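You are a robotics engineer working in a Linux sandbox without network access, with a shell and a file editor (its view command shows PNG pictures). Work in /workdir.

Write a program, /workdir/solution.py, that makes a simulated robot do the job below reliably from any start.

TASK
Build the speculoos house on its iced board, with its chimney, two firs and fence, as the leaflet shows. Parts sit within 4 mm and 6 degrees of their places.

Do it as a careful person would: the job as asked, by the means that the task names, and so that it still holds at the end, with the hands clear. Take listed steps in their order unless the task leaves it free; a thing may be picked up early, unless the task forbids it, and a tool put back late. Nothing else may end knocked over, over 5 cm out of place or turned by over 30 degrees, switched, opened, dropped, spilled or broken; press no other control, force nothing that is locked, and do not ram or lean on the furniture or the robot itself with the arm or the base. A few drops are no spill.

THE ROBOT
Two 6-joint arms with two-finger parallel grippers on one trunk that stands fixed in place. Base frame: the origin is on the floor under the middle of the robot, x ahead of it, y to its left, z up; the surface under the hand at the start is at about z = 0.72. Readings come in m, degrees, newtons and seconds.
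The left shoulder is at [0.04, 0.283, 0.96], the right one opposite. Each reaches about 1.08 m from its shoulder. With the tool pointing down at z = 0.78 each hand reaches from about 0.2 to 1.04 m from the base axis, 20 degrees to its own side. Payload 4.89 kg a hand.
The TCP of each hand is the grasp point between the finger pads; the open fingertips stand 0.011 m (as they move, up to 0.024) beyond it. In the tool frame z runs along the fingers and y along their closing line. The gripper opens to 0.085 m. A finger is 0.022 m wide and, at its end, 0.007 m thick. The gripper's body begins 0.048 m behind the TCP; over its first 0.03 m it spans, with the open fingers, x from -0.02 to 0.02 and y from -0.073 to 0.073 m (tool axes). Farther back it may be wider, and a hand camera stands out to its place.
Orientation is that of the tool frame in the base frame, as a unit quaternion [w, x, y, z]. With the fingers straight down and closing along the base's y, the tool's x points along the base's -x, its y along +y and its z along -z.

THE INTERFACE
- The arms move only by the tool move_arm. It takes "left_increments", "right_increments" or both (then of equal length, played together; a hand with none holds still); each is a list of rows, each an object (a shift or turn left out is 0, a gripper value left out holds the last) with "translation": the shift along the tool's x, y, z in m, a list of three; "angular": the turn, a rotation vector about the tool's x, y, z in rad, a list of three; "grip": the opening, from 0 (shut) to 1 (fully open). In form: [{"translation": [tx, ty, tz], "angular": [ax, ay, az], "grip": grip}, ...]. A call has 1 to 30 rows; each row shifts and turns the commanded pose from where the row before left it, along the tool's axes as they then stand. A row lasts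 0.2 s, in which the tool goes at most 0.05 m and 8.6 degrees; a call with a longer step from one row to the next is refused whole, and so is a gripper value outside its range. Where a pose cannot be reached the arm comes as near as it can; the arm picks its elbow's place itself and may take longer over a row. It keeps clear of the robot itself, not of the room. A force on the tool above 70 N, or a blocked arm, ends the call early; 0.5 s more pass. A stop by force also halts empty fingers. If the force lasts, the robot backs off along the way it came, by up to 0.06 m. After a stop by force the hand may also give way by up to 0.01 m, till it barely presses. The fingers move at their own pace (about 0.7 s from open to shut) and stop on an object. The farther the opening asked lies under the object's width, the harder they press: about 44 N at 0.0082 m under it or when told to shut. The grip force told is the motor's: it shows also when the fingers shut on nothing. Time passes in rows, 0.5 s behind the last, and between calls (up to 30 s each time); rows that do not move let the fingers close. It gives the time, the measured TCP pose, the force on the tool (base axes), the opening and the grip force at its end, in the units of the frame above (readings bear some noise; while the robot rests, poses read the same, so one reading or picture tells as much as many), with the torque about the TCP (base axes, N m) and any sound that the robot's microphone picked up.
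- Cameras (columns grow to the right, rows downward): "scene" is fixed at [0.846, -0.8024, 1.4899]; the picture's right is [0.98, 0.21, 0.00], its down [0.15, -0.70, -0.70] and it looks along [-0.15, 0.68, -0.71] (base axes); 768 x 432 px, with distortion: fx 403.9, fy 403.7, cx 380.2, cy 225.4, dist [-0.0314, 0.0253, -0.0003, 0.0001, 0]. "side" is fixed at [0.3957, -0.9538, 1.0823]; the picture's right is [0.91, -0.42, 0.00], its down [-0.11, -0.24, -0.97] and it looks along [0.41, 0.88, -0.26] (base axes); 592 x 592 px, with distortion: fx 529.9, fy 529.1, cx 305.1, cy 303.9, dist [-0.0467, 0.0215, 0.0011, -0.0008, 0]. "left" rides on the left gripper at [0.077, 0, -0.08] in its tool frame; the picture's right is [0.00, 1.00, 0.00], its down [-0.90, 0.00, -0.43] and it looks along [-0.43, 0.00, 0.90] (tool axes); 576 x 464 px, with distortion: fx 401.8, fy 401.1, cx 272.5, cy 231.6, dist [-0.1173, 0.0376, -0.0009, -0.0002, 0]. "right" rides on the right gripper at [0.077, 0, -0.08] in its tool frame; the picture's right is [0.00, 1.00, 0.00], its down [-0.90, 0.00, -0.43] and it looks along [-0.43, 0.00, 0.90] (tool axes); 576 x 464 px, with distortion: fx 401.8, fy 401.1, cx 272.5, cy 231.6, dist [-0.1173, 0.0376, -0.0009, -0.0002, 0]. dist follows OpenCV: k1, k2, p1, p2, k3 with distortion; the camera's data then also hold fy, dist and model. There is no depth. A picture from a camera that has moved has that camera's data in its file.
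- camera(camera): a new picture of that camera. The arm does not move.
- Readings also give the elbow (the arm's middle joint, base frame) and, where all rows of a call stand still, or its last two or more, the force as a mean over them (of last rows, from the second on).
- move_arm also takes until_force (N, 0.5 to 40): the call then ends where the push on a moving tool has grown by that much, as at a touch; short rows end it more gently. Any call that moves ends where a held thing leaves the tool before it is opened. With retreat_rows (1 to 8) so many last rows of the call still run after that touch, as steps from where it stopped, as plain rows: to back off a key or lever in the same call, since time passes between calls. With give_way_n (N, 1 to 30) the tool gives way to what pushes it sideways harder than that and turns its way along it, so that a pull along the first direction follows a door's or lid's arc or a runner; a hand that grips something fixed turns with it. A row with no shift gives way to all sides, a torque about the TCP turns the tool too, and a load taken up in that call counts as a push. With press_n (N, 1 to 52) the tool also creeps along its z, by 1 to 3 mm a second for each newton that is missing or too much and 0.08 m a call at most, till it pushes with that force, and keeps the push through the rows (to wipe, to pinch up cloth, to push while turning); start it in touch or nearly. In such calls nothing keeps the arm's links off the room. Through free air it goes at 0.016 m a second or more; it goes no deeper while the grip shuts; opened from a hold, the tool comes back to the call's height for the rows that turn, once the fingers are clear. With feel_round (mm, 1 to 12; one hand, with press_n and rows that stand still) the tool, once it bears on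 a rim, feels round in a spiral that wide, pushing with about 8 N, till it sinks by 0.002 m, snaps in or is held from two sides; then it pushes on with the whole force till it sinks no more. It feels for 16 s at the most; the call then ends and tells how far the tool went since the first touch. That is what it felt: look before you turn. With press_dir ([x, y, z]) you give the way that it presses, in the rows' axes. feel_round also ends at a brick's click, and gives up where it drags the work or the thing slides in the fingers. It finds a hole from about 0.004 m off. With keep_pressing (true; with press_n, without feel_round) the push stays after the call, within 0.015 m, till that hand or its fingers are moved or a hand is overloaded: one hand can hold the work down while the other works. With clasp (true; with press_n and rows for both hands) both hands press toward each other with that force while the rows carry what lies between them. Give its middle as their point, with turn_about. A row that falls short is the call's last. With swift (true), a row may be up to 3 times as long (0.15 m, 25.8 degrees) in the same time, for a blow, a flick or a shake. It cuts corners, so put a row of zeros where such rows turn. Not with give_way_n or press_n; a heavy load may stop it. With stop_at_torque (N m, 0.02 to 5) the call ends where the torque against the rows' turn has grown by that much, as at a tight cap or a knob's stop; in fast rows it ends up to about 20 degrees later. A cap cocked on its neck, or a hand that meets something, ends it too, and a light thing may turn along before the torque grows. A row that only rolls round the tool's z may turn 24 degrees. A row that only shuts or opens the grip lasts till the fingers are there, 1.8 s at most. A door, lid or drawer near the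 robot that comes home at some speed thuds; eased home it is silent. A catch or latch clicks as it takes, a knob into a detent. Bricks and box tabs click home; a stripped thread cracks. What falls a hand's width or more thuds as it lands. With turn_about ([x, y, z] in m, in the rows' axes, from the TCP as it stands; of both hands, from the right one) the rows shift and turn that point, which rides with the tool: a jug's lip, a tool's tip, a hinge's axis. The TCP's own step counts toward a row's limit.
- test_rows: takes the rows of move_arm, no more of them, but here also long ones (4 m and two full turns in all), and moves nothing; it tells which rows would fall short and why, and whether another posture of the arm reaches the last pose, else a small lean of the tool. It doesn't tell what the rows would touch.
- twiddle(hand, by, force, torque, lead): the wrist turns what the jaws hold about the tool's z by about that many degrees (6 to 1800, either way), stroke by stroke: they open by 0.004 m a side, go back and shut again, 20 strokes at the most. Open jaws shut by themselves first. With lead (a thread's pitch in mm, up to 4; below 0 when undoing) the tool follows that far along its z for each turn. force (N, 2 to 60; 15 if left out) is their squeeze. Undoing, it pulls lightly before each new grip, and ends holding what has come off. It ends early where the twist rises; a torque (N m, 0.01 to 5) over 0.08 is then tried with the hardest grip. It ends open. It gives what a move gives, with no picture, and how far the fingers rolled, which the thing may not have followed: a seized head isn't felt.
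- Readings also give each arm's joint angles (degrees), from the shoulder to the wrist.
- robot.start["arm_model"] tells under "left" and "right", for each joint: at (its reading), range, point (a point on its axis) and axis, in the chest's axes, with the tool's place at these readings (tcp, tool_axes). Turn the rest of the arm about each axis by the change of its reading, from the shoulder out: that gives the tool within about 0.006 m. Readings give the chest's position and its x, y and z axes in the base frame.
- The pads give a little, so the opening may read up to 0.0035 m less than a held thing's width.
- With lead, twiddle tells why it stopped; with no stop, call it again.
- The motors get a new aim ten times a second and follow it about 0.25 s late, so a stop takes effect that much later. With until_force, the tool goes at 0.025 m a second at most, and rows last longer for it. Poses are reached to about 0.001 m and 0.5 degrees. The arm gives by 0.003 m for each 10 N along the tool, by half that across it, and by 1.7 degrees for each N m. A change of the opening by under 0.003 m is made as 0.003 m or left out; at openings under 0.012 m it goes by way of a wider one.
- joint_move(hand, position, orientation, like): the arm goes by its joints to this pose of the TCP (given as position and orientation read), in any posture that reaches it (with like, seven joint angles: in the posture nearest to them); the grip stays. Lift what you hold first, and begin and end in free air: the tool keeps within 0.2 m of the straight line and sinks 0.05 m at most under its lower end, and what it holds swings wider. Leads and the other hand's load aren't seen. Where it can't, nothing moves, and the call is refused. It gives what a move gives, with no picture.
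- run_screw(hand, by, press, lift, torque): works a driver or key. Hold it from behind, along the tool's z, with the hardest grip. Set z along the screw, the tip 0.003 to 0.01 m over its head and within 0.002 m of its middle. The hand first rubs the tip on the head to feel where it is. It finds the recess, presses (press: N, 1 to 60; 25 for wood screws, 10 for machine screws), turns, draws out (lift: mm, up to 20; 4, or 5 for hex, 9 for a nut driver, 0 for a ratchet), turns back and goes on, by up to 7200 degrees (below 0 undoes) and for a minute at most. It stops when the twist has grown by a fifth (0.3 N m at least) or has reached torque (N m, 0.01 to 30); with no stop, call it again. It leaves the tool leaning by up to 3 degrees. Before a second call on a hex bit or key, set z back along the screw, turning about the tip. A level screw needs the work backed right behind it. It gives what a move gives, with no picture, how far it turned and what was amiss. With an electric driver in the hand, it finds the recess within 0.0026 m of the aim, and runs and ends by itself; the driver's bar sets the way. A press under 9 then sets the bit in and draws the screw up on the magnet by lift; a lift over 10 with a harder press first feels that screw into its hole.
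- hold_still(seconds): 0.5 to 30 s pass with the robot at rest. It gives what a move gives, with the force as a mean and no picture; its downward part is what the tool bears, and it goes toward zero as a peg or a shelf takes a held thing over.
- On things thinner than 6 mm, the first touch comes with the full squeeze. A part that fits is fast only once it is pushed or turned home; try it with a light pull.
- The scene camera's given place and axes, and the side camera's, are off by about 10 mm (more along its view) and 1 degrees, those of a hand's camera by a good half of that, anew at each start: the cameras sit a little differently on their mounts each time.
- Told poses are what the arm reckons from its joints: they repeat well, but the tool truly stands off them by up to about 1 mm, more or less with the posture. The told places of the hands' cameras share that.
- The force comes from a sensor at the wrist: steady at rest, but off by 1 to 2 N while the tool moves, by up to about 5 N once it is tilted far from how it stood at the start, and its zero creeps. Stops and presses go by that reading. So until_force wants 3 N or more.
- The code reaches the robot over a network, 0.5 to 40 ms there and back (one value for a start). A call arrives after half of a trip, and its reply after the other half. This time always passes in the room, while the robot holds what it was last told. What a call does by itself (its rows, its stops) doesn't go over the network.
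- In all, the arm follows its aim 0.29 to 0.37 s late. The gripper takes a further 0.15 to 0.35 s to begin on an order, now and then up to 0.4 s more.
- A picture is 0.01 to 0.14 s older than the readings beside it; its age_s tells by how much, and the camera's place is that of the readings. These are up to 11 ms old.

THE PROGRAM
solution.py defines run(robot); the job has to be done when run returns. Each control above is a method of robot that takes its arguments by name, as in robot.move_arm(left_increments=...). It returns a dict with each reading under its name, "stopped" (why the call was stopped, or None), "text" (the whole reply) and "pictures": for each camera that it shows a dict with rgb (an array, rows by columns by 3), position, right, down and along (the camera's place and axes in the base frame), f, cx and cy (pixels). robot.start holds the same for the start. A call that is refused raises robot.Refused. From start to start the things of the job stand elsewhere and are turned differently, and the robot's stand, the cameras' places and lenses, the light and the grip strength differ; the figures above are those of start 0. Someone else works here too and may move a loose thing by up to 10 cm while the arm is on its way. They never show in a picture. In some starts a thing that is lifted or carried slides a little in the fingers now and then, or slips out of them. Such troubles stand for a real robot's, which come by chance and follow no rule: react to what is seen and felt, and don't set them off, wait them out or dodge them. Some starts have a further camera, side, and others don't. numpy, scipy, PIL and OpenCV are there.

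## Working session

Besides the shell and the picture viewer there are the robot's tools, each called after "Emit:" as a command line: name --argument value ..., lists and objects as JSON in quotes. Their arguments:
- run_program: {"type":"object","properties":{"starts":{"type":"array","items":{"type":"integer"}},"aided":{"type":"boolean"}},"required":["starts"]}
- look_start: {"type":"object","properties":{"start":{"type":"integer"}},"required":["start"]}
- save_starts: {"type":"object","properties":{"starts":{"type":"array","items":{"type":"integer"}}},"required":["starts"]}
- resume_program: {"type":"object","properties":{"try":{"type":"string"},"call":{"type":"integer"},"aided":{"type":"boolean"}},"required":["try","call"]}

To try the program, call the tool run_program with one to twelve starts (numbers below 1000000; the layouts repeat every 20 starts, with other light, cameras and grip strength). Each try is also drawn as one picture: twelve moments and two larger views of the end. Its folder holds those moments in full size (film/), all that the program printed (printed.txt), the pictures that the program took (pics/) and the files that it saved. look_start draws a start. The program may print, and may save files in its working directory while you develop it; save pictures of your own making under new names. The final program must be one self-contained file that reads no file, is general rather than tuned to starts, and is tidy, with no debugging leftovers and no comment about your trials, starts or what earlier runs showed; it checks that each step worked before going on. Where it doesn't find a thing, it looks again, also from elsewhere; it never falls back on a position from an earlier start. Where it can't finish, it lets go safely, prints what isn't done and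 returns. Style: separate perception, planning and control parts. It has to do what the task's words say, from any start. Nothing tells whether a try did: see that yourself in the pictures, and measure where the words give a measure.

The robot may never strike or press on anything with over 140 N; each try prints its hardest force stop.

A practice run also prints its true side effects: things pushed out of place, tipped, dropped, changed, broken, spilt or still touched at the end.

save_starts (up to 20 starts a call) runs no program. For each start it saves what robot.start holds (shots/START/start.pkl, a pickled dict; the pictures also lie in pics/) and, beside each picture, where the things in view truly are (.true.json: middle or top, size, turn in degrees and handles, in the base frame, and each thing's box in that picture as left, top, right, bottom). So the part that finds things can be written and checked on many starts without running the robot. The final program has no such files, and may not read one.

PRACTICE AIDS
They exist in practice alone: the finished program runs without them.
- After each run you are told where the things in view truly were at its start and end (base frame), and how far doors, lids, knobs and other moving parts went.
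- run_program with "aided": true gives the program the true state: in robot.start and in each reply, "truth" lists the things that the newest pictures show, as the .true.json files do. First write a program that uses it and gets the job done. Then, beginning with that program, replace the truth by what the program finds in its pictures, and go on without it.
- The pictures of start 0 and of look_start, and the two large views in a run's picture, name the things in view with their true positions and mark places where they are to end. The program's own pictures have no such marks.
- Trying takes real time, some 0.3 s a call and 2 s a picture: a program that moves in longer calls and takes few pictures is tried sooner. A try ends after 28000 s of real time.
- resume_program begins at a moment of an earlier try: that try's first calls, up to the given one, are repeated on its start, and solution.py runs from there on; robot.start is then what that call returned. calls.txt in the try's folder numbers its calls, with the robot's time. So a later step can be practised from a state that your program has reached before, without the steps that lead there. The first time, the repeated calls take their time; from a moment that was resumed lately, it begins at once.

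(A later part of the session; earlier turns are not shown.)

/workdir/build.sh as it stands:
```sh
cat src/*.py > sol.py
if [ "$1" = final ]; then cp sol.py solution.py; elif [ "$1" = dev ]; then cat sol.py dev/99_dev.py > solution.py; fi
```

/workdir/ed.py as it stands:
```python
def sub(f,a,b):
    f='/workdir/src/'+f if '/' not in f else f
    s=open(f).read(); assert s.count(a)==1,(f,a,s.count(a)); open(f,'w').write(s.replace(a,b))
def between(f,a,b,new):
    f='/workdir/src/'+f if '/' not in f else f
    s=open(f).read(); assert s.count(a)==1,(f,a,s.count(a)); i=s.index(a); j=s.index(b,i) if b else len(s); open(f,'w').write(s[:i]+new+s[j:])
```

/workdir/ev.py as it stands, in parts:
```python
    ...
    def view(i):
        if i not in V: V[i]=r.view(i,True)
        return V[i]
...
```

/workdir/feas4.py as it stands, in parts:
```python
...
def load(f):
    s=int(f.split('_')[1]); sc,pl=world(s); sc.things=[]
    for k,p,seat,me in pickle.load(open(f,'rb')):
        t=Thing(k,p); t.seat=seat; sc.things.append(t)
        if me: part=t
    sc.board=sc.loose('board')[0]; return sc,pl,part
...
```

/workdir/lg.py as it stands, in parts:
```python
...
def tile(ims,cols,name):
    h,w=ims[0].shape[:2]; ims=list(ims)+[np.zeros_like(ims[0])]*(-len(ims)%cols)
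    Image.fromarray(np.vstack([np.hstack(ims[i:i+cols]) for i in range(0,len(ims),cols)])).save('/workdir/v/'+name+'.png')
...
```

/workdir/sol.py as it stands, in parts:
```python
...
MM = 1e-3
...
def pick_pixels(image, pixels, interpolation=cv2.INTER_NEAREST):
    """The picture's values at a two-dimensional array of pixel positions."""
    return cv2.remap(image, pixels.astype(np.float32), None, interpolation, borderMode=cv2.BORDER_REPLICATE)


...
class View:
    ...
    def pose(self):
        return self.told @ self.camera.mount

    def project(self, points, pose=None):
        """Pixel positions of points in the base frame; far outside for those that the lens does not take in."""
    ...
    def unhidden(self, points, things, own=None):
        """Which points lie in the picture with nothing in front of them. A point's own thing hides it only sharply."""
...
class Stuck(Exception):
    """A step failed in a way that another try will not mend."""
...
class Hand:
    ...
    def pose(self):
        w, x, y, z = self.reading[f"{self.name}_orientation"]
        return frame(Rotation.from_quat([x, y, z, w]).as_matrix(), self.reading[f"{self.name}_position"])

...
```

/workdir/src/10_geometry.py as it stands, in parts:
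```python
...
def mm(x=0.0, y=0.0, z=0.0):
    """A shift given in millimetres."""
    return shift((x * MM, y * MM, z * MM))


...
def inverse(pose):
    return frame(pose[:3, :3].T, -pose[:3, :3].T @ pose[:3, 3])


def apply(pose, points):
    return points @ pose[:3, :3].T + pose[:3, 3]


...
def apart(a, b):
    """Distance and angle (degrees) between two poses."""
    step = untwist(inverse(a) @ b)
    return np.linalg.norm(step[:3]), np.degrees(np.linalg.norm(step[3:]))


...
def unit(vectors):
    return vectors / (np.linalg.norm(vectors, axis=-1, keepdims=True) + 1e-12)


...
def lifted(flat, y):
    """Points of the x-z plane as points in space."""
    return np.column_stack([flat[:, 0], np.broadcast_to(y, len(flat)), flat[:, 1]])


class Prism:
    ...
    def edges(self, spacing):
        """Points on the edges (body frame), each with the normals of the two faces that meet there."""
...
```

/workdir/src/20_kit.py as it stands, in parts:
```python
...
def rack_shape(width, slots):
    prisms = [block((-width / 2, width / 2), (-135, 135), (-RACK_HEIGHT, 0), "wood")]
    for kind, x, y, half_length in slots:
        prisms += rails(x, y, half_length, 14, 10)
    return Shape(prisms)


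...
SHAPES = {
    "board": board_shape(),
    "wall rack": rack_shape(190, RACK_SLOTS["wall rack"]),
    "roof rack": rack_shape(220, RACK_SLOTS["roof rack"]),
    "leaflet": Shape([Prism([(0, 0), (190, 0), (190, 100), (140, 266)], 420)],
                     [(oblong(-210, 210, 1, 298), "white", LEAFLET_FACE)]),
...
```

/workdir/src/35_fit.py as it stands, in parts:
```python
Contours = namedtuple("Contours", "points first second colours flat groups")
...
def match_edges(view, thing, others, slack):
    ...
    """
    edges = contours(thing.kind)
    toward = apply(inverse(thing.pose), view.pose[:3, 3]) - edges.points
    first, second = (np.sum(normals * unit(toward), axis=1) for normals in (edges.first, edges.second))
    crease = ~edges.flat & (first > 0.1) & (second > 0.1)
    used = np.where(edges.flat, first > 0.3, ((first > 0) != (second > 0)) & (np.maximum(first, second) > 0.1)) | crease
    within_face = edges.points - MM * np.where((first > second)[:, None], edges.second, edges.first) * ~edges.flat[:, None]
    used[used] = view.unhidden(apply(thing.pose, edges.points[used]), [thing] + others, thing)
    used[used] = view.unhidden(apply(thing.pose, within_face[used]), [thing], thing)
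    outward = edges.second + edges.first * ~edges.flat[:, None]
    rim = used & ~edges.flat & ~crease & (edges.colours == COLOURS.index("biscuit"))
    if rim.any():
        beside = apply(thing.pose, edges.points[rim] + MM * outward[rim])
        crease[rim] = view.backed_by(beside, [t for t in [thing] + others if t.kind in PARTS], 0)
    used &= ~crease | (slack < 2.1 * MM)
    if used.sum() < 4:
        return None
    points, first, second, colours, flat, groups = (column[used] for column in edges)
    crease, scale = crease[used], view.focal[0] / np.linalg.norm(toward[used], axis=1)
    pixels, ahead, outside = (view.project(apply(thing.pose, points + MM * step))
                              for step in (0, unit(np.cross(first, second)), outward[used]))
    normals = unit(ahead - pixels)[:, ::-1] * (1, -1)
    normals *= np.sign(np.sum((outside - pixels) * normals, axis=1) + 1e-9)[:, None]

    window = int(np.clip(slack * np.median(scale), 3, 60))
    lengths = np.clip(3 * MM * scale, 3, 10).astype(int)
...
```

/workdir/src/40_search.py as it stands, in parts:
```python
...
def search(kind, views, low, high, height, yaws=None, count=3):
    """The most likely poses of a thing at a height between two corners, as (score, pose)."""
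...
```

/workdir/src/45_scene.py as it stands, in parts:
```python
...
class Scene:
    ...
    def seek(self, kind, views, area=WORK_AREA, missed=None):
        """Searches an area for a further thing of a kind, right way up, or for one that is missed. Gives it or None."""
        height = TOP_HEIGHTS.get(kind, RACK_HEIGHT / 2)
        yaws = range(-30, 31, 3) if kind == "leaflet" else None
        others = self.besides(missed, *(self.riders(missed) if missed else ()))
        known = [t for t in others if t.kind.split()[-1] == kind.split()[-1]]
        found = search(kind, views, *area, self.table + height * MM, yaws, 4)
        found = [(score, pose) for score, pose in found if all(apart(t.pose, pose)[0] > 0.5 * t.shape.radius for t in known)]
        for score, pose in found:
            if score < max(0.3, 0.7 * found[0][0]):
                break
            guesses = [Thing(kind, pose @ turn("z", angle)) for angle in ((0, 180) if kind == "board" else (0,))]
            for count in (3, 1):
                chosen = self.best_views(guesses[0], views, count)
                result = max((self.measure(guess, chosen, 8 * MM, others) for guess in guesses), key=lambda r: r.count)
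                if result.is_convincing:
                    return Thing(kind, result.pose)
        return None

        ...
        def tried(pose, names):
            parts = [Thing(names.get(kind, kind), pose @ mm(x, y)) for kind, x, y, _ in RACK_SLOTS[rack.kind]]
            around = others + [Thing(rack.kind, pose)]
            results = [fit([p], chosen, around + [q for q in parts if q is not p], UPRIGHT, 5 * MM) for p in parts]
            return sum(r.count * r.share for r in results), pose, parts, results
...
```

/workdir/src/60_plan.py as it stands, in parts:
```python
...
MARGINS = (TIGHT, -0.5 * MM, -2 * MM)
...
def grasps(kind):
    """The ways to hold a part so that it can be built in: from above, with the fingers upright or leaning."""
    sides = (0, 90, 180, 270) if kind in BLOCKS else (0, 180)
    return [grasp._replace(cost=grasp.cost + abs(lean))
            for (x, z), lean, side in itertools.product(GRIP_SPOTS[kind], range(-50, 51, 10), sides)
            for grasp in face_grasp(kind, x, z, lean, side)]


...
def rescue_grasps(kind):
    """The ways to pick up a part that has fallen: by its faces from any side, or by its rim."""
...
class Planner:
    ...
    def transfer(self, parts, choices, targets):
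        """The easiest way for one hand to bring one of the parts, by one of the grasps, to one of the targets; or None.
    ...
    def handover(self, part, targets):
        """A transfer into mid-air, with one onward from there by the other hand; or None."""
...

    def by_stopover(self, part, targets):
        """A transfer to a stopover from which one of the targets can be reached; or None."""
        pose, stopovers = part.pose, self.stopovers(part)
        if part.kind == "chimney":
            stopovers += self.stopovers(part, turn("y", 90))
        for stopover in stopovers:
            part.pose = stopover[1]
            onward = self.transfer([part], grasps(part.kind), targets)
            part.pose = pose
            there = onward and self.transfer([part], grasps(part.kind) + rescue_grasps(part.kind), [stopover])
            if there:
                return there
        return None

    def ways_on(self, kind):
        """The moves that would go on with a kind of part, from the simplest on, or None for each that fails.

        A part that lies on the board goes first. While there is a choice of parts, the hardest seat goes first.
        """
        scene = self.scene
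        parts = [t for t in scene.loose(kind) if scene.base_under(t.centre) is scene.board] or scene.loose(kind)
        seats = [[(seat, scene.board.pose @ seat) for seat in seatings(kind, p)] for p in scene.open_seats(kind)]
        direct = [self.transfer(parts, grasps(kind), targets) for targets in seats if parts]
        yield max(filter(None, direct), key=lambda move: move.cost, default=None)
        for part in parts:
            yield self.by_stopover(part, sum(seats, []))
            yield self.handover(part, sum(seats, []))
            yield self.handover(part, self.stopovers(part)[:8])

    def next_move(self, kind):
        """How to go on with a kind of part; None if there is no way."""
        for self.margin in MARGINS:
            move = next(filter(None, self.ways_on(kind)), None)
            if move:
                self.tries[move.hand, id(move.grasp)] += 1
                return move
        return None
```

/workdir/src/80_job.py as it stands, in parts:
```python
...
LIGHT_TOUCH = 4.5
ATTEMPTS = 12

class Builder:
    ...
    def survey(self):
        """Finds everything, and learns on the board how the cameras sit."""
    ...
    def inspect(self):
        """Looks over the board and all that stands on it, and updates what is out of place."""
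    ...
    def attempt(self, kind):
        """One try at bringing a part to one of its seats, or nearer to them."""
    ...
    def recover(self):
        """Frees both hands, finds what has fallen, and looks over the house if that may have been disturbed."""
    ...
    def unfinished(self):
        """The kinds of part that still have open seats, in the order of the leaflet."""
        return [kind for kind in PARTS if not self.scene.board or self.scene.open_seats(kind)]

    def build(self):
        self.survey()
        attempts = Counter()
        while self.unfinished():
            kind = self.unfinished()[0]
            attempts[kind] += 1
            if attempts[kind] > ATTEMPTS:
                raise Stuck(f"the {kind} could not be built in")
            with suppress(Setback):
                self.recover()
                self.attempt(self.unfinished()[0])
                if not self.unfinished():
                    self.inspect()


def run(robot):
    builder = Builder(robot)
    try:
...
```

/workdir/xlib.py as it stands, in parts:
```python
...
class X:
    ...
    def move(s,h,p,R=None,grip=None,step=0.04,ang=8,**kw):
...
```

```bash
cd /workdir && cat dev/99_dev.py; cat feas.py; cat feas4.py
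```

```text
# ---- development logging (not part of the final program)
import pickle as _pk, time as _time, traceback as _tb
_LOG = []; _B = [None]; _R = [None]; _QUIET = [0]
def _p(p): return '%s y%.1f t%s' % (np.round(p[:3, 3] * 1e3, 1), heading(p), np.degrees(np.arcsin(p[2, :2])).round(1))
def _d(a, b):
    s = untwist(inverse(a) @ b); return '%s %s' % (np.round(s[:3] * 1e3, 1), np.degrees(s[3:]).round(1))
def _say(*a): print('%6.1f' % _R[0].get('time_s', 0), *a)
_look = Hand.look
def _look2(self):
    v = _look(self); b = _B[0]; idle = b.hands[other(self.name)]
    _LOG.append(dict(hand=self.name, tool=self.pose, opening=self.opening, told=v.told, focal=v.focal, centre=v.centre, dist=v.distortion, mount=self.camera.mount, cast=self.camera.cast,
        things=[(t.kind, t.pose, t.seat) for t in b.scene.things if t.kind in SHAPES], held=self.load and (self.load.part.kind, self.load.hold), table=b.scene.table, truth=_R[0].get('truth'), idle=(idle.pose, idle.opening), time=_R[0].get('time_s')))
    v.number = len(_LOG) - 1
    return v
Hand.look = _look2
_NM={'iced cake board':'board','door gable':'door gable','window gable':'window gable','biscuit side wall':'side wall','biscuit fence':'fence','biscuit roof half':'roof','forked fir half':'forked fir','pointed fir half':'pointed fir','biscuit chimney':'chimney','biscuit wall rack':'wall rack','biscuit roof rack':'roof rack'}
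def _err(kind, pose):
    ts = [t for t in _R[0].get('truth') or [] if _NM.get(t['name']) == kind]
    if not ts or kind not in PARTS: return ''
    c = apply(pose, SHAPES[kind].middle); t = min(ts, key=lambda t: np.linalg.norm(c - t['centre']))
    return 'err %s tilt %.0f/%.0f yaw %.0f' % (np.round((c - t['centre']) * 1e3), tilt(pose), t['tilt'], (heading(pose) - t['yaw'] + 90) % 180 - 90)
def _n(views): return [getattr(v, 'number', -1) for v in views]
_H = [None]
def _held(o):
    b = _B[0]; h = b and next((h for h in b.hands.values() if h.load), None)
    if not h: _H[0] = None; return
    if not o.get('truth') or 'left_position' not in o or o[h.name + '_gripper_force'] < 1.5: return
    w, x, y, z = o[h.name + '_orientation']; T = frame(Rotation.from_quat([x, y, z, w]).as_matrix(), o[h.name + '_position'])
    P = T @ h.load.hold; c = apply(P, h.load.part.shape.middle)
    ts = [t for t in o['truth'] if _NM.get(t['name']) == h.load.part.kind]
    if not ts: return
    t = min(ts, key=lambda t: np.linalg.norm(c - t['centre']))
    d = (np.array(t['centre']) - c) @ T[:3, :3] * 1e3; e = np.r_[d, t['tilt'] - tilt(P)]
    if _H[0] is None or np.abs(e - _H[0]).max() > 2.2:
        _say('   TRUE in hand', h.load.part.kind, np.round(e, 1)); _H[0] = e
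class _Spy:
    def __init__(s, r): s.r = r; s.start = r.start; s.Refused = r.Refused; _R[0] = dict(r.start)
    def __getattr__(s, n):
        f = getattr(s.r, n)
        def g(**k):
            o = f(**k); _R[0].update(o)
            for l in o.get('text', '').split('\n'):
                if 'heard' in l: _say('   !!', l)
            _held(o)
            if o.get('stopped') and 'as much as was asked' not in o['stopped']: _say('   stop', o['stopped'][:300])
            if 'short' in o.get('text', '') and n == 'move_arm' and not o.get('stopped'): _say('   short', [l[:250] for l in o['text'].split('\n') if 'short' in l][:1])
            return o
        return g
def _wrap(cls, name, before=None, after=None):
    f = getattr(cls, name)
    def g(self, *a, **k):
        if before: before(self, *a, **k)
        r = f(self, *a, **k)
        if after: after(self, r, *a, **k)
        return r
    setattr(cls, name, g)
def _quiet(cls, name):
    f = getattr(cls, name)
    def g(self, *a, **k):
        _QUIET[0] += 1
        try: return f(self, *a, **k)
        finally: _QUIET[0] -= 1
    setattr(cls, name, g)
_quiet(Scene, 'relocate'); _quiet(Scene, 'take_stock')
_wrap(Builder, '__init__', lambda s, *a: _B.__setitem__(0, s))
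_wrap(Scene, 'measure', None, lambda s, r, t, v, *a: _QUIET[0] or _say('   measure', t.kind, _n(v), _d(t.pose, r.pose), '%d/%d' % r[1:], _err(t.kind, r.pose)))
_wrap(Scene, 'measure_held', None, lambda s, r, t, v: _say('   held', t.kind, v.number, _d(t.pose, r.pose), '%d/%d' % r[1:]))
_wrap(Scene, 'relocate', None, lambda s, r, t, v, *a: _say('NOTE', 'found' if r else 'unfound', '#', t.kind, _n(v), _p(t.pose), 'seated' if t.seat is not None else '', _err(t.kind, t.pose)))
_wrap(Scene, 'review', None, lambda s, r, v: _say('   review', _n(v), 'missed', [t.kind for t in r], 'seated', len(s.seated())))
_wrap(Builder, 'take', lambda s, p, g: _say('TAKE', p.kind, s.hand.name, _p(p.pose), 'spot', np.round(apply(g.tool, np.array([0, 0, .012])) * 1e3), 'lean %.0f' % np.degrees(np.arccos(-g.tool[2, 2])), 'w%.0f' % g.width))
_wrap(Builder, 'survey', None, lambda s, r: [_say(t.kind, _p(t.pose)) for t in s.scene.things])
_wrap(Hand, 'grip', lambda s, w: _G.clear(), lambda s, r, w: _say('   tries', *_G, 'grip', r, '%.1f mm %.1f N' % (s.opening, s.squeeze)))
_F0 = [0]
_wrap(Hand, 'feel_toward', lambda s, *a, **k: _F0.__setitem__(0, s.force), lambda s, r, p, *a, **k: r > .0015 and _say('   touch', 'off', np.round((s.pose - p)[:3, 3] * 1e3, 1), 'dF', np.round(s.force - _F0[0], 1), 'sq %.1f' % s.squeeze))
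_T = [None]
_wrap(Builder, 'lower', lambda s, t: _T.__setitem__(0, t))
_wrap(Hand, 'follow', None, lambda s, r, p, **k: k.get('until_force') == LIGHT_TOUCH and _say('   felt', 'off', np.round((s.pose - _T[0])[:3, 3] * 1e3 + (0, 0, 3), 1), 'stopped' if r else 'free', 'sq %.1f' % s.squeeze))
_wrap(Scene, 'is_still_there', None, lambda s, r, t, v: _say('   there', r, '%.2f' % fit([t], [v], s.besides(t), NEARBY, 3 * MM).share))
_G = []
_wrap(Hand, 'set_opening', None, lambda s, r, w: w < 6.5 and _G.append('%.1f' % s.squeeze))
Hand.force = property(lambda s: np.array(s.reading[s.name + '_contact_force']))
_wrap(Hand, 'go', None, lambda s, r, c, *a: c and apart(s.pose, c[-1])[0] > .004 and _say('   MISSED pose by', _d(c[-1], s.pose)))
_wrap(Builder, 'put_back', lambda s, *a: _say('PUT BACK'))
_wrap(Builder, 'hand_over', lambda s, m: _say('NOTE handover #', _p(m.target)))
_wrap(Builder, 'inspect', lambda s: _say('INSPECT'))
_wrap(Builder, 'set_down', None, lambda s, *a: _say('PLACED'))
Stuck.__init__ = lambda s, *a: (_say('SETBACK STUCK', *a), Exception.__init__(s, *a))[1]
Setback.__init__ = lambda s, *a: (_say('SETBACK Setback', *a), Exception.__init__(s, *a))[1]
_run = run
def run(robot):
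    np.set_printoptions(suppress=True, linewidth=200)
    import io, contextlib
    out = io.StringIO(); t = _time.process_time()
    with contextlib.redirect_stdout(out):
        try: _run(_Spy(robot))
        except BaseException: print(_tb.format_exc())
    text = out.getvalue(); open('trace.txt', 'w').write(text); _pk.dump(_LOG, open('log.pkl', 'wb'))
    keep = [l[:150] for l in text.split('\n') if l and not l[:6].strip().replace('.', '').isdigit()]
    print('\n'.join(keep[-5:])); print('cpu %.0f s, robot %.0f s, %d pictures' % (_time.process_time() - t, _R[0]['time_s'], len(_LOG)))
from truthworld import *
import sys,time
def world(s):
    sc=Scene(); sc.things=truth(s); sc.board=sc.loose('board')[0]; pl=Planner(sc,arms_of(s))
    rx=sc.loose('wall rack')[0].pose[0,3]; sc.things.append(Thing('leaflet',shift((max(rx+.155,sc.board.pose[0,3]+.13),sc.board.pose[1,3]-.04,.72))))
    sc.bare_spots=[np.array(p) for p in [(.42,0)]*3+[(.42,.1)]*3]
    return sc,pl
def desc(m):
    G=m.grasp.tool; p=apply(G,np.array([0,0,.012]))*1e3
    return '%s%s:%s%.0f,%.0f/%.0f w%.0f'%('' if m.seat is not None or m.onward else 'STAGE ',m.part.kind[:5],m.hand[0],p[0],p[2],np.degrees(np.arccos(-G[2,2])),m.grasp.width)+(' >> '+desc(m.onward) if m.onward else '')
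if __name__=='__main__':
  for s in map(int,sys.argv[1:]):
    sc,pl=world(s); out=[]; t0=time.time()
    for kind,_ in STEPS:
        while sc.open_seats(kind):
            m=pl.next_move(kind)
            if m is None: out.append('FAIL '+kind); break
            out.append(desc(m)); m=m.onward or m
            sc.put(m.part,m.target); sc.check_seat(m.part)
    print(s,'%.0fs'%(time.time()-t0),' | '.join(o for o in out if 'STAGE' in o or '>>' in o or 'FAIL' in o or '/0 ' not in o),flush=True)
# replays saved planning failures
from feas import *
import pickle,os
def load(f):
    s=int(f.split('_')[1]); sc,pl=world(s); sc.things=[]
    for k,p,seat,me in pickle.load(open(f,'rb')):
        t=Thing(k,p); t.seat=seat; sc.things.append(t)
        if me: part=t
    sc.board=sc.loose('board')[0]; return sc,pl,part
if __name__=='__main__':
  for f in sorted(glob.glob('/tmp/fail_*.pk'))[int(sys.argv[1])::2]:
    sc,pl,part=load(f); t0=time.time(); r=pl.next_move(part.kind)
    print(f[10:-3],'tilt %.0f'%tilt(part.pose),desc(r) if r else 'FAIL',pl.margin,'%.0fs'%(time.time()-t0),flush=True)
```

```bash
cd /workdir && awk 'length>120{print FILENAME": "FNR": "$0}' src/*.py; cat ed.py; python3 - <<'E'
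import ast,re,collections
s=open('sol.py').read(); t=ast.parse(s)
names=collections.Counter(re.findall(r'[A-Za-z_]\w*',s))
defs=set()
for n in ast.walk(t):
    if isinstance(n,(ast.FunctionDef,ast.ClassDef)): defs.add(n.name)
    if isinstance(n,ast.Name) and isinstance(n.ctx,ast.Store): defs.add(n.id)
    if isinstance(n,ast.Attribute) and isinstance(n.ctx,ast.Store): defs.add(n.attr)
    if isinstance(n,ast.alias): defs.add(n.asname or n.name)
    if isinstance(n,ast.arg): defs.add(n.arg)
print([d for d in defs if names[d]<2])
# unused locals
for f in ast.walk(t):
    if isinstance(f,ast.FunctionDef):
        st={n.id for n in ast.walk(f) if isinstance(n,ast.Name) and isinstance(n.ctx,ast.Store)}|{a.arg for a in f.args.args}
        ld={n.id for n in ast.walk(f) if isinstance(n,ast.Name) and isinstance(n.ctx,ast.Load)}
        u=st-ld-{'_','self'}
        if u: print(f.name,u)
E
```

```text
src/10_geometry.py: 174:                 rows.append(tuple(lifted(np.tile(v, (count, 1)), y) for v, y in ((corner, ys), (before, 0), (after, 0))))
src/10_geometry.py: 200:     A patch is an outline, a colour and a place at which it faces -y. One without colour is a gap in the biscuit's brown.
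src/20_kit.py: 106: ENTRY_HEIGHTS = {"door gable": 11, "window gable": 11, "fence": 11, "forked fir": 11, "side wall": 36, "pointed fir": 35}
src/20_kit.py: 139:     knuckle_y, knuckle_z = np.interp(opening, (7, 25, 85), (63, 66, 69)), np.interp(opening, (7, 25, 85), (-67, -71, -88))
src/35_fit.py: 34:     return Contours(points, first, second, colours, flat, np.unique(alike + 0.0, axis=0, return_inverse=True)[1].ravel())
src/35_fit.py: 65:     within_face = edges.points - MM * np.where((first > second)[:, None], edges.second, edges.first) * ~edges.flat[:, None]
src/40_search.py: 14:     """How a thing looks from above: groups of (points, height in mm, colours, weight). Below 0, the colours are barred."""
src/40_search.py: 21:         tops = [(np.array([(x + dx, y) for dx in (-6, 6)]) * MM, SHAPES[part].high[2] / MM - 12, ("biscuit", "green"), 0.15)
src/40_search.py: 90:             front, back = (np.clip(view.project(apply(thing.pose @ prism.place, lifted(prism.outline, side * prism.half))),
src/40_search.py: 132:             total = total + np.sum(pick_pixels(image, view.project(placed), cv2.INTER_LINEAR) * np.maximum(facing, 0), 1)
src/40_search.py: 143:     lying = Rotation.from_euler("xz", np.c_[random.choice([0, 90, 90], 1500), random.uniform(0, 360, 1500)], degrees=True)
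src/40_search.py: 157:             turns[better], centres[better], scores[better] = turned[pick][better], moved[pick][better], tried[pick][better]
src/45_scene.py: 104:         worth = [view.unhidden(points, []).mean() ** 2 / np.linalg.norm(view.pose[:3, 3] - thing.centre) for view in views]
src/45_scene.py: 185:         found = [(score, pose) for score, pose in found if all(apart(t.pose, pose)[0] > 0.5 * t.shape.radius for t in known)]
src/50_arm.py: 8:     """Kinematics of one arm, elbow up. Its own joint angles (rad) are: swing, shoulder, elbow and three of the wrist."""
src/80_job.py: 208:             target = move.target if move.seat is None else scene.board.pose @ move.seat @ mm(-1.0 * (part.kind == "roof"))
def sub(f,a,b):
    f='/workdir/src/'+f if '/' not in f else f
    s=open(f).read(); assert s.count(a)==1,(f,a,s.count(a)); open(f,'w').write(s.replace(a,b))
def between(f,a,b,new):
    f='/workdir/src/'+f if '/' not in f else f
    s=open(f).read(); assert s.count(a)==1,(f,a,s.count(a)); i=s.index(a); j=s.index(b,i) if b else len(s); open(f,'w').write(s[:i]+new+s[j:])
['run']
rack_shape {'kind'}
match_edges {'flat'}
```

```bash
cd /workdir && python3 - <<'E'
from ed import *
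sub('10_geometry.py','''                rows.append(tuple(lifted(np.tile(v, (count, 1)), y) for v, y in ((corner, ys), (before, 0), (after, 0))))
''','''                rows.append([lifted(np.tile(v, (count, 1)), y) for v, y in ((corner, ys), (before, 0), (after, 0))])
''')
sub('10_geometry.py',"A patch is an outline, a colour and a place at which it faces -y. One without colour is a gap in the biscuit's brown.",
 "A patch is an outline, a colour and a place at which it faces -y. One without colour is a gap in the brown.")
sub('20_kit.py','''ENTRY_HEIGHTS = {"door gable": 11, "window gable": 11, "fence": 11, "forked fir": 11, "side wall": 36, "pointed fir": 35}
''','''ENTRY_HEIGHTS = {"door gable": 11, "window gable": 11, "fence": 11, "forked fir": 11,
                 "side wall": 36, "pointed fir": 35}
''')
sub('20_kit.py','''    knuckle_y, knuckle_z = np.interp(opening, (7, 25, 85), (63, 66, 69)), np.interp(opening, (7, 25, 85), (-67, -71, -88))
''','''    knuckle_y, knuckle_z = (np.interp(opening, (7, 25, 85), values) for values in ((63, 66, 69), (-67, -71, -88)))
''')
sub('20_kit.py','for kind, x, y, half_length in slots:','for _, x, y, half_length in slots:')
sub('35_fit.py','''    return Contours(points, first, second, colours, flat, np.unique(alike + 0.0, axis=0, return_inverse=True)[1].ravel())
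''','''    groups = np.unique(alike + 0.0, axis=0, return_inverse=True)[1].ravel()
    return Contours(points, first, second, colours, flat, groups)
''')
sub('35_fit.py','''    within_face = edges.points - MM * np.where((first > second)[:, None], edges.second, edges.first) * ~edges.flat[:, None]
''','''    inward = -np.where((first > second)[:, None], edges.second, edges.first) * ~edges.flat[:, None]
''')
sub('35_fit.py','apply(thing.pose, within_face[used])','apply(thing.pose, (edges.points + MM * inward)[used])')
sub('35_fit.py','points, first, second, colours, flat, groups = (column[used]','points, first, second, colours, _, groups = (column[used]')
sub('40_search.py','"""How a thing looks from above: groups of (points, height in mm, colours, weight). Below 0, the colours are barred."""',
 '"""How a thing looks from above: groups of (points, height in mm, colours, weight; below 0 to bar the colours)."""')
sub('40_search.py','''        tops = [(np.array([(x + dx, y) for dx in (-6, 6)]) * MM, SHAPES[part].high[2] / MM - 12, ("biscuit", "green"), 0.15)
''','''        tops = [(np.array([(x - 6, y), (x + 6, y)]) * MM, SHAPES[part].high[2] / MM - 12, ("biscuit", "green"), 0.15)
''')
sub('40_search.py','''            front, back = (np.clip(view.project(apply(thing.pose @ prism.place, lifted(prism.outline, side * prism.half))),
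                                   -3000, 3000).astype(np.int32) for side in (-1, 1))
''','''            ends = np.array([lifted(prism.outline, side * prism.half) for side in (-1, 1)])
            front, back = np.clip(view.project(apply(thing.pose @ prism.place, ends)), -3000, 3000).astype(np.int32)
''')
sub('40_search.py','''            total = total + np.sum(pick_pixels(image, view.project(placed), cv2.INTER_LINEAR) * np.maximum(facing, 0), 1)
''','''            total += np.sum(pick_pixels(image, view.project(placed), cv2.INTER_LINEAR) * np.maximum(facing, 0), axis=1)
''')
sub('40_search.py','''    lying = Rotation.from_euler("xz", np.c_[random.choice([0, 90, 90], 1500), random.uniform(0, 360, 1500)], degrees=True)
    turns = np.r_[lying.as_quat(), unit(random.normal(size=(1500, 4)))]
''','''    resting = np.c_[random.choice([0, 90, 90], 1500), random.uniform(0, 360, 1500)]
    turns = np.r_[Rotation.from_euler("xz", resting, degrees=True).as_quat(), unit(random.normal(size=(1500, 4)))]
''')
sub('40_search.py','''            turns[better], centres[better], scores[better] = turned[pick][better], moved[pick][better], tried[pick][better]
''','''            turns[better], centres[better], scores[better] = (new[pick][better] for new in (turned, moved, tried))
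''')
sub('45_scene.py','''        worth = [view.unhidden(points, []).mean() ** 2 / np.linalg.norm(view.pose[:3, 3] - thing.centre) for view in views]
''','''        worth = [v.unhidden(points, []).mean() ** 2 / np.linalg.norm(v.pose[:3, 3] - thing.centre) for v in views]
''')
sub('45_scene.py','''        found = search(kind, views, *area, self.table + height * MM, yaws, 4)
        found = [(score, pose) for score, pose in found if all(apart(t.pose, pose)[0] > 0.5 * t.shape.radius for t in known)]
''','''        found = [(score, pose) for score, pose in search(kind, views, *area, self.table + height * MM, yaws, 4)
                 if all(apart(t.pose, pose)[0] > 0.5 * t.shape.radius for t in known)]
''')
sub('50_arm.py','Its own joint angles (rad) are: swing, shoulder, elbow and three of the wrist.','Its joint angles (rad) are: swing, shoulder, elbow and three of the wrist.')
sub('80_job.py','''            target = move.target if move.seat is None else scene.board.pose @ move.seat @ mm(-1.0 * (part.kind == "roof"))
            return target @ inverse(hand.load.hold)
''','''            up_slope = mm(-1.0 * (part.kind == "roof"))
            target = move.target if move.seat is None else scene.board.pose @ move.seat @ up_slope
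            return target @ inverse(hand.load.hold)
''')
# planner order
sub('60_plan.py','''    def by_stopover(self, part, targets):
        """A transfer to a stopover from which one of the targets can be reached; or None."""''','''    def by_stopover(self, part, choices, targets):
        """A transfer, by one of the grasps, to a stopover from which one of the targets can be reached; or None."""''')
sub('60_plan.py','self.transfer([part], grasps(part.kind) + rescue_grasps(part.kind), [stopover])','self.transfer([part], choices, [stopover])')
sub('60_plan.py','''            yield self.by_stopover(part, sum(seats, []))
            yield self.handover(part, sum(seats, []))
''','''            yield self.by_stopover(part, grasps(kind), sum(seats, []))
            yield self.handover(part, sum(seats, []))
            yield self.by_stopover(part, rescue_grasps(kind), sum(seats, []))
''')
sub('60_plan.py','''        for self.margin in MARGINS:
''','''        for margin in MARGINS:
            self.margin = margin
''')
between('80_job.py','    def build(self):','\n\ndef run','''    def build(self):
        self.survey()
        attempts = Counter()
        while self.unfinished():
            kind = self.unfinished()[0]
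            attempts[kind] += 1
            if attempts[kind] > ATTEMPTS:
                raise Stuck(f"the {kind} could not be built in")
            with suppress(Setback):
                if any(hand.load for hand in self.hands.values()):
                    self.recover()
                else:
                    self.attempt(kind)
            with suppress(Setback):
                if not self.unfinished():
                    self.inspect()
''')
sub('80_job.py','ATTEMPTS = 12','ATTEMPTS = 16')
E
sh build.sh; awk 'length>120{print FILENAME": "FNR": "$0}' src/*.py
export OMP_NUM_THREADS=1; (timeout 500 python3 feas.py 0 7 9 > f1.txt 2>&1 &  timeout 500 python3 feas.py 11 16 17 > f2.txt 2>&1; wait); cat f1.txt f2.txt
```

```text
0 9s 
7 7s roof:r12,24/30 w24 | forke:r0,56/10 w7 | point:r20,46/10 w7
9 7s windo:l0,100/10 w7 | side :l0,58/10 w7 | roof:l12,24/20 w24 | forke:r0,56/10 w7
11 8s windo:l0,100/40 w7 | side :r0,58/10 w7 | side :l0,58/10 w7 | roof:r12,24/30 w24
16 6s roof:r12,24/40 w24 | forke:r0,56/10 w7 | point:r20,52/20 w7
17 8s door :l0,100/20 w7 | windo:l0,100/50 w7 | side :r-14,58/20 w7 | side :l14,58/20 w7 | roof:r12,24/30 w24 | forke:r0,56/10 w7
```

```bash
cd /workdir && export OMP_NUM_THREADS=1; ls /tmp/fail_*.pk | wc -l; (timeout 550 python3 feas4.py 0 > f1.txt 2>&1 &  timeout 550 python3 feas4.py 1 > f2.txt 2>&1; wait); cat f1.txt f2.txt; cat lg.py; cat feas2.py
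```

```text
16
0_doorgable_11 tilt 32 FAIL -0.002 4s
11_doorgable_10 tilt 12 door :l-47,23/60 w7 >> door :r0,100/10 w7 -0.002 5s
11_pointedfir_11 tilt 70 FAIL -0.002 15s
11_windowgable_11 tilt 54 STAGE windo:l-54,57/12 w7 0.0018000000000000002 2s
17_forkedfir_10 tilt 90 STAGE forke:r0,38/65 w51 0.0018000000000000002 2s
3_doorgable_10 tilt 36 STAGE door :l64,57/42 w7 -0.0005 5s
3_sidewall_21 tilt 58 STAGE side :l2,64/30 w7 0.0018000000000000002 6s
8_forkedfir_21 tilt 78 forke:r0,0/90 w31 >> forke:l0,56/0 w7 -0.0005 3s
0_sidewall_10 tilt 90 FAIL -0.002 9s
11_forkedfir_20 tilt 84 forke:r0,-1/65 w31 >> forke:l0,56/20 w7 -0.002 4s
11_sidewall_21 tilt 72 side :l-56,38/90 w77 >> side :r14,58/0 w7 -0.002 9s
17_doorgable_11 tilt 26 FAIL -0.002 3s
17_sidewall_21 tilt 36 side :l-43,41/60 w7 >> side :r0,58/10 w7 -0.002 11s
3_sidewall_20 tilt 64 STAGE side :r-14,58/20 w7 -0.002 11s
5_pointedfir_20 tilt 82 point:r0,-1/65 w31 >> STAGE point:l-18,46/40 w7 -0.0005 18s
8_sidewall_20 tilt 64 side :l0,58/0 w7 -0.002 9s
from dbg import *
import os
class Run:
    def __init__(s,n):
        s.dir=sorted(glob.glob(f'/workdir/runs/{n}*' if isinstance(n,str) else f'/workdir/runs/{n:03d}_*'))[0]
        s.log=pickle.load(open(s.dir+'/log.pkl','rb'))
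        s.files=[f for f in sorted(glob.glob(s.dir+'/pics/*.png'),key=lambda f:int(os.path.basename(f).split('_')[0])) if not os.path.basename(f).startswith('000_')]
        s.cams={}
    def view(s,i,final=False):
        e=s.log[i]; cam=Camera(); cam.cast=e['cast']; cam.mount=e['mount']
        if final:
            last=[x for x in s.log if x['hand']==e['hand']][-1]
            cam=s.cams.setdefault(e['hand'],cam); cam.mount=last['mount']; cam.cast=last['cast']
        T=e['told']; pic=dict(rgb=np.array(Image.open(s.files[i]).convert('RGB')),right=T[:3,0],down=T[:3,1],along=T[:3,2],position=T[:3,3],f=e['focal'][0],fy=e['focal'][1],cx=e['centre'][0],cy=e['centre'][1],dist=e['dist'])
        v=View(pic,cam,e['tool'],e['opening']); v.number=i; return v
    def things(s,i):
        W=[]
        for k,p,seat in s.log[i]['things']:
            t=Thing(k,p); t.seat=seat; W.append(t)
        return W
    def held(s,i):
        h=s.log[i]['held']; return h and Thing(h[0],s.log[i]['tool']@h[1])
    def truth(s,i): return [Thing(NAMES[t['name']],tpose(t)) for t in s.log[i]['truth'] or [] if t['name'] in NAMES]
def tile(ims,cols,name):
    h,w=ims[0].shape[:2]; ims=list(ims)+[np.zeros_like(ims[0])]*(-len(ims)%cols)
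    Image.fromarray(np.vstack([np.hstack(ims[i:i+cols]) for i in range(0,len(ims),cols)])).save('/workdir/v/'+name+'.png')
if __name__=='__main__':
    import sys
    r=Run(sys.argv[1]); ids=[int(a) for a in sys.argv[2:]]
    ims=[]
    for i in ids:
        im=np.clip(r.view(i).rgb,0,255).astype(np.uint8).copy(); cv2.putText(im,str(i),(5,20),0,.7,(255,0,255),2); ims.append(im)
    tile(ims,min(3,len(ims)),'a')
from feas import *
import collections
C=collections.Counter()
def count(name,key):
    f=getattr(Planner,name)
    def g(self,*a,**k):
        r=f(self,*a,**k); C[name,key(r,*a)]+=1; return r
    setattr(Planner,name,g)
count('meeting',lambda r,*a:r is not None); count('carries',lambda r,h,p,g,*a:(h,g.width,r is not None)); count('stands',lambda r,h,p,c,t,o,n:(h,n,len(r)))
for s in map(int,sys.argv[1:]):
    sc,pl=world(s); rng=np.random.default_rng(s)
    for kind,_ in STEPS:
        first=True
        while sc.open_seats(kind):
            m=pl.next_move(kind); m=m.onward or m; part=m.part; home=part.pose
            for trial in range(2 if first and kind!='roof' else 0):
                for _ in range(200):
                    c=home[:3,3]+(m.target[:3,3]-home[:3,3])*rng.uniform(0,1)+rng.normal(size=3)*.06
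                    R=turn('z',rng.uniform(0,360))@(turn('x',90) if kind!='chimney' or trial else [turn('y',90),turn('y',180)][s%2])
                    b=sc.base_under(c); c[2]=(b.pose[2,3] if b else .72)
                    P=R@shift(-part.shape.middle); P=shift(c-UP*apply(P,part.shape.corners)[:,2].min())@P
                    if sc.clearance([(part.shape,raised(P,.004))],.01,part)>.003: break
                else: continue
                part.pose=P; others=[t for t in sc.loose(kind) if t is not part]
                for o in others: o.seat=mm(z=999)
                C.clear(); t0=time.time(); r=pl.next_move(kind)
                print(s,kind,np.round(c,2),'%.0fs'%(time.time()-t0),desc(r) if r else ('FAIL',dict(C)),flush=True)
                for o in others: o.seat=None
                part.pose=home
            first=False
            sc.put(m.part,m.target); sc.check_seat(m.part)
```

```bash
cd /workdir && sh build.sh dev && python3 -c "import ast;ast.parse(open('solution.py').read())"
```

```text
(no output)
```

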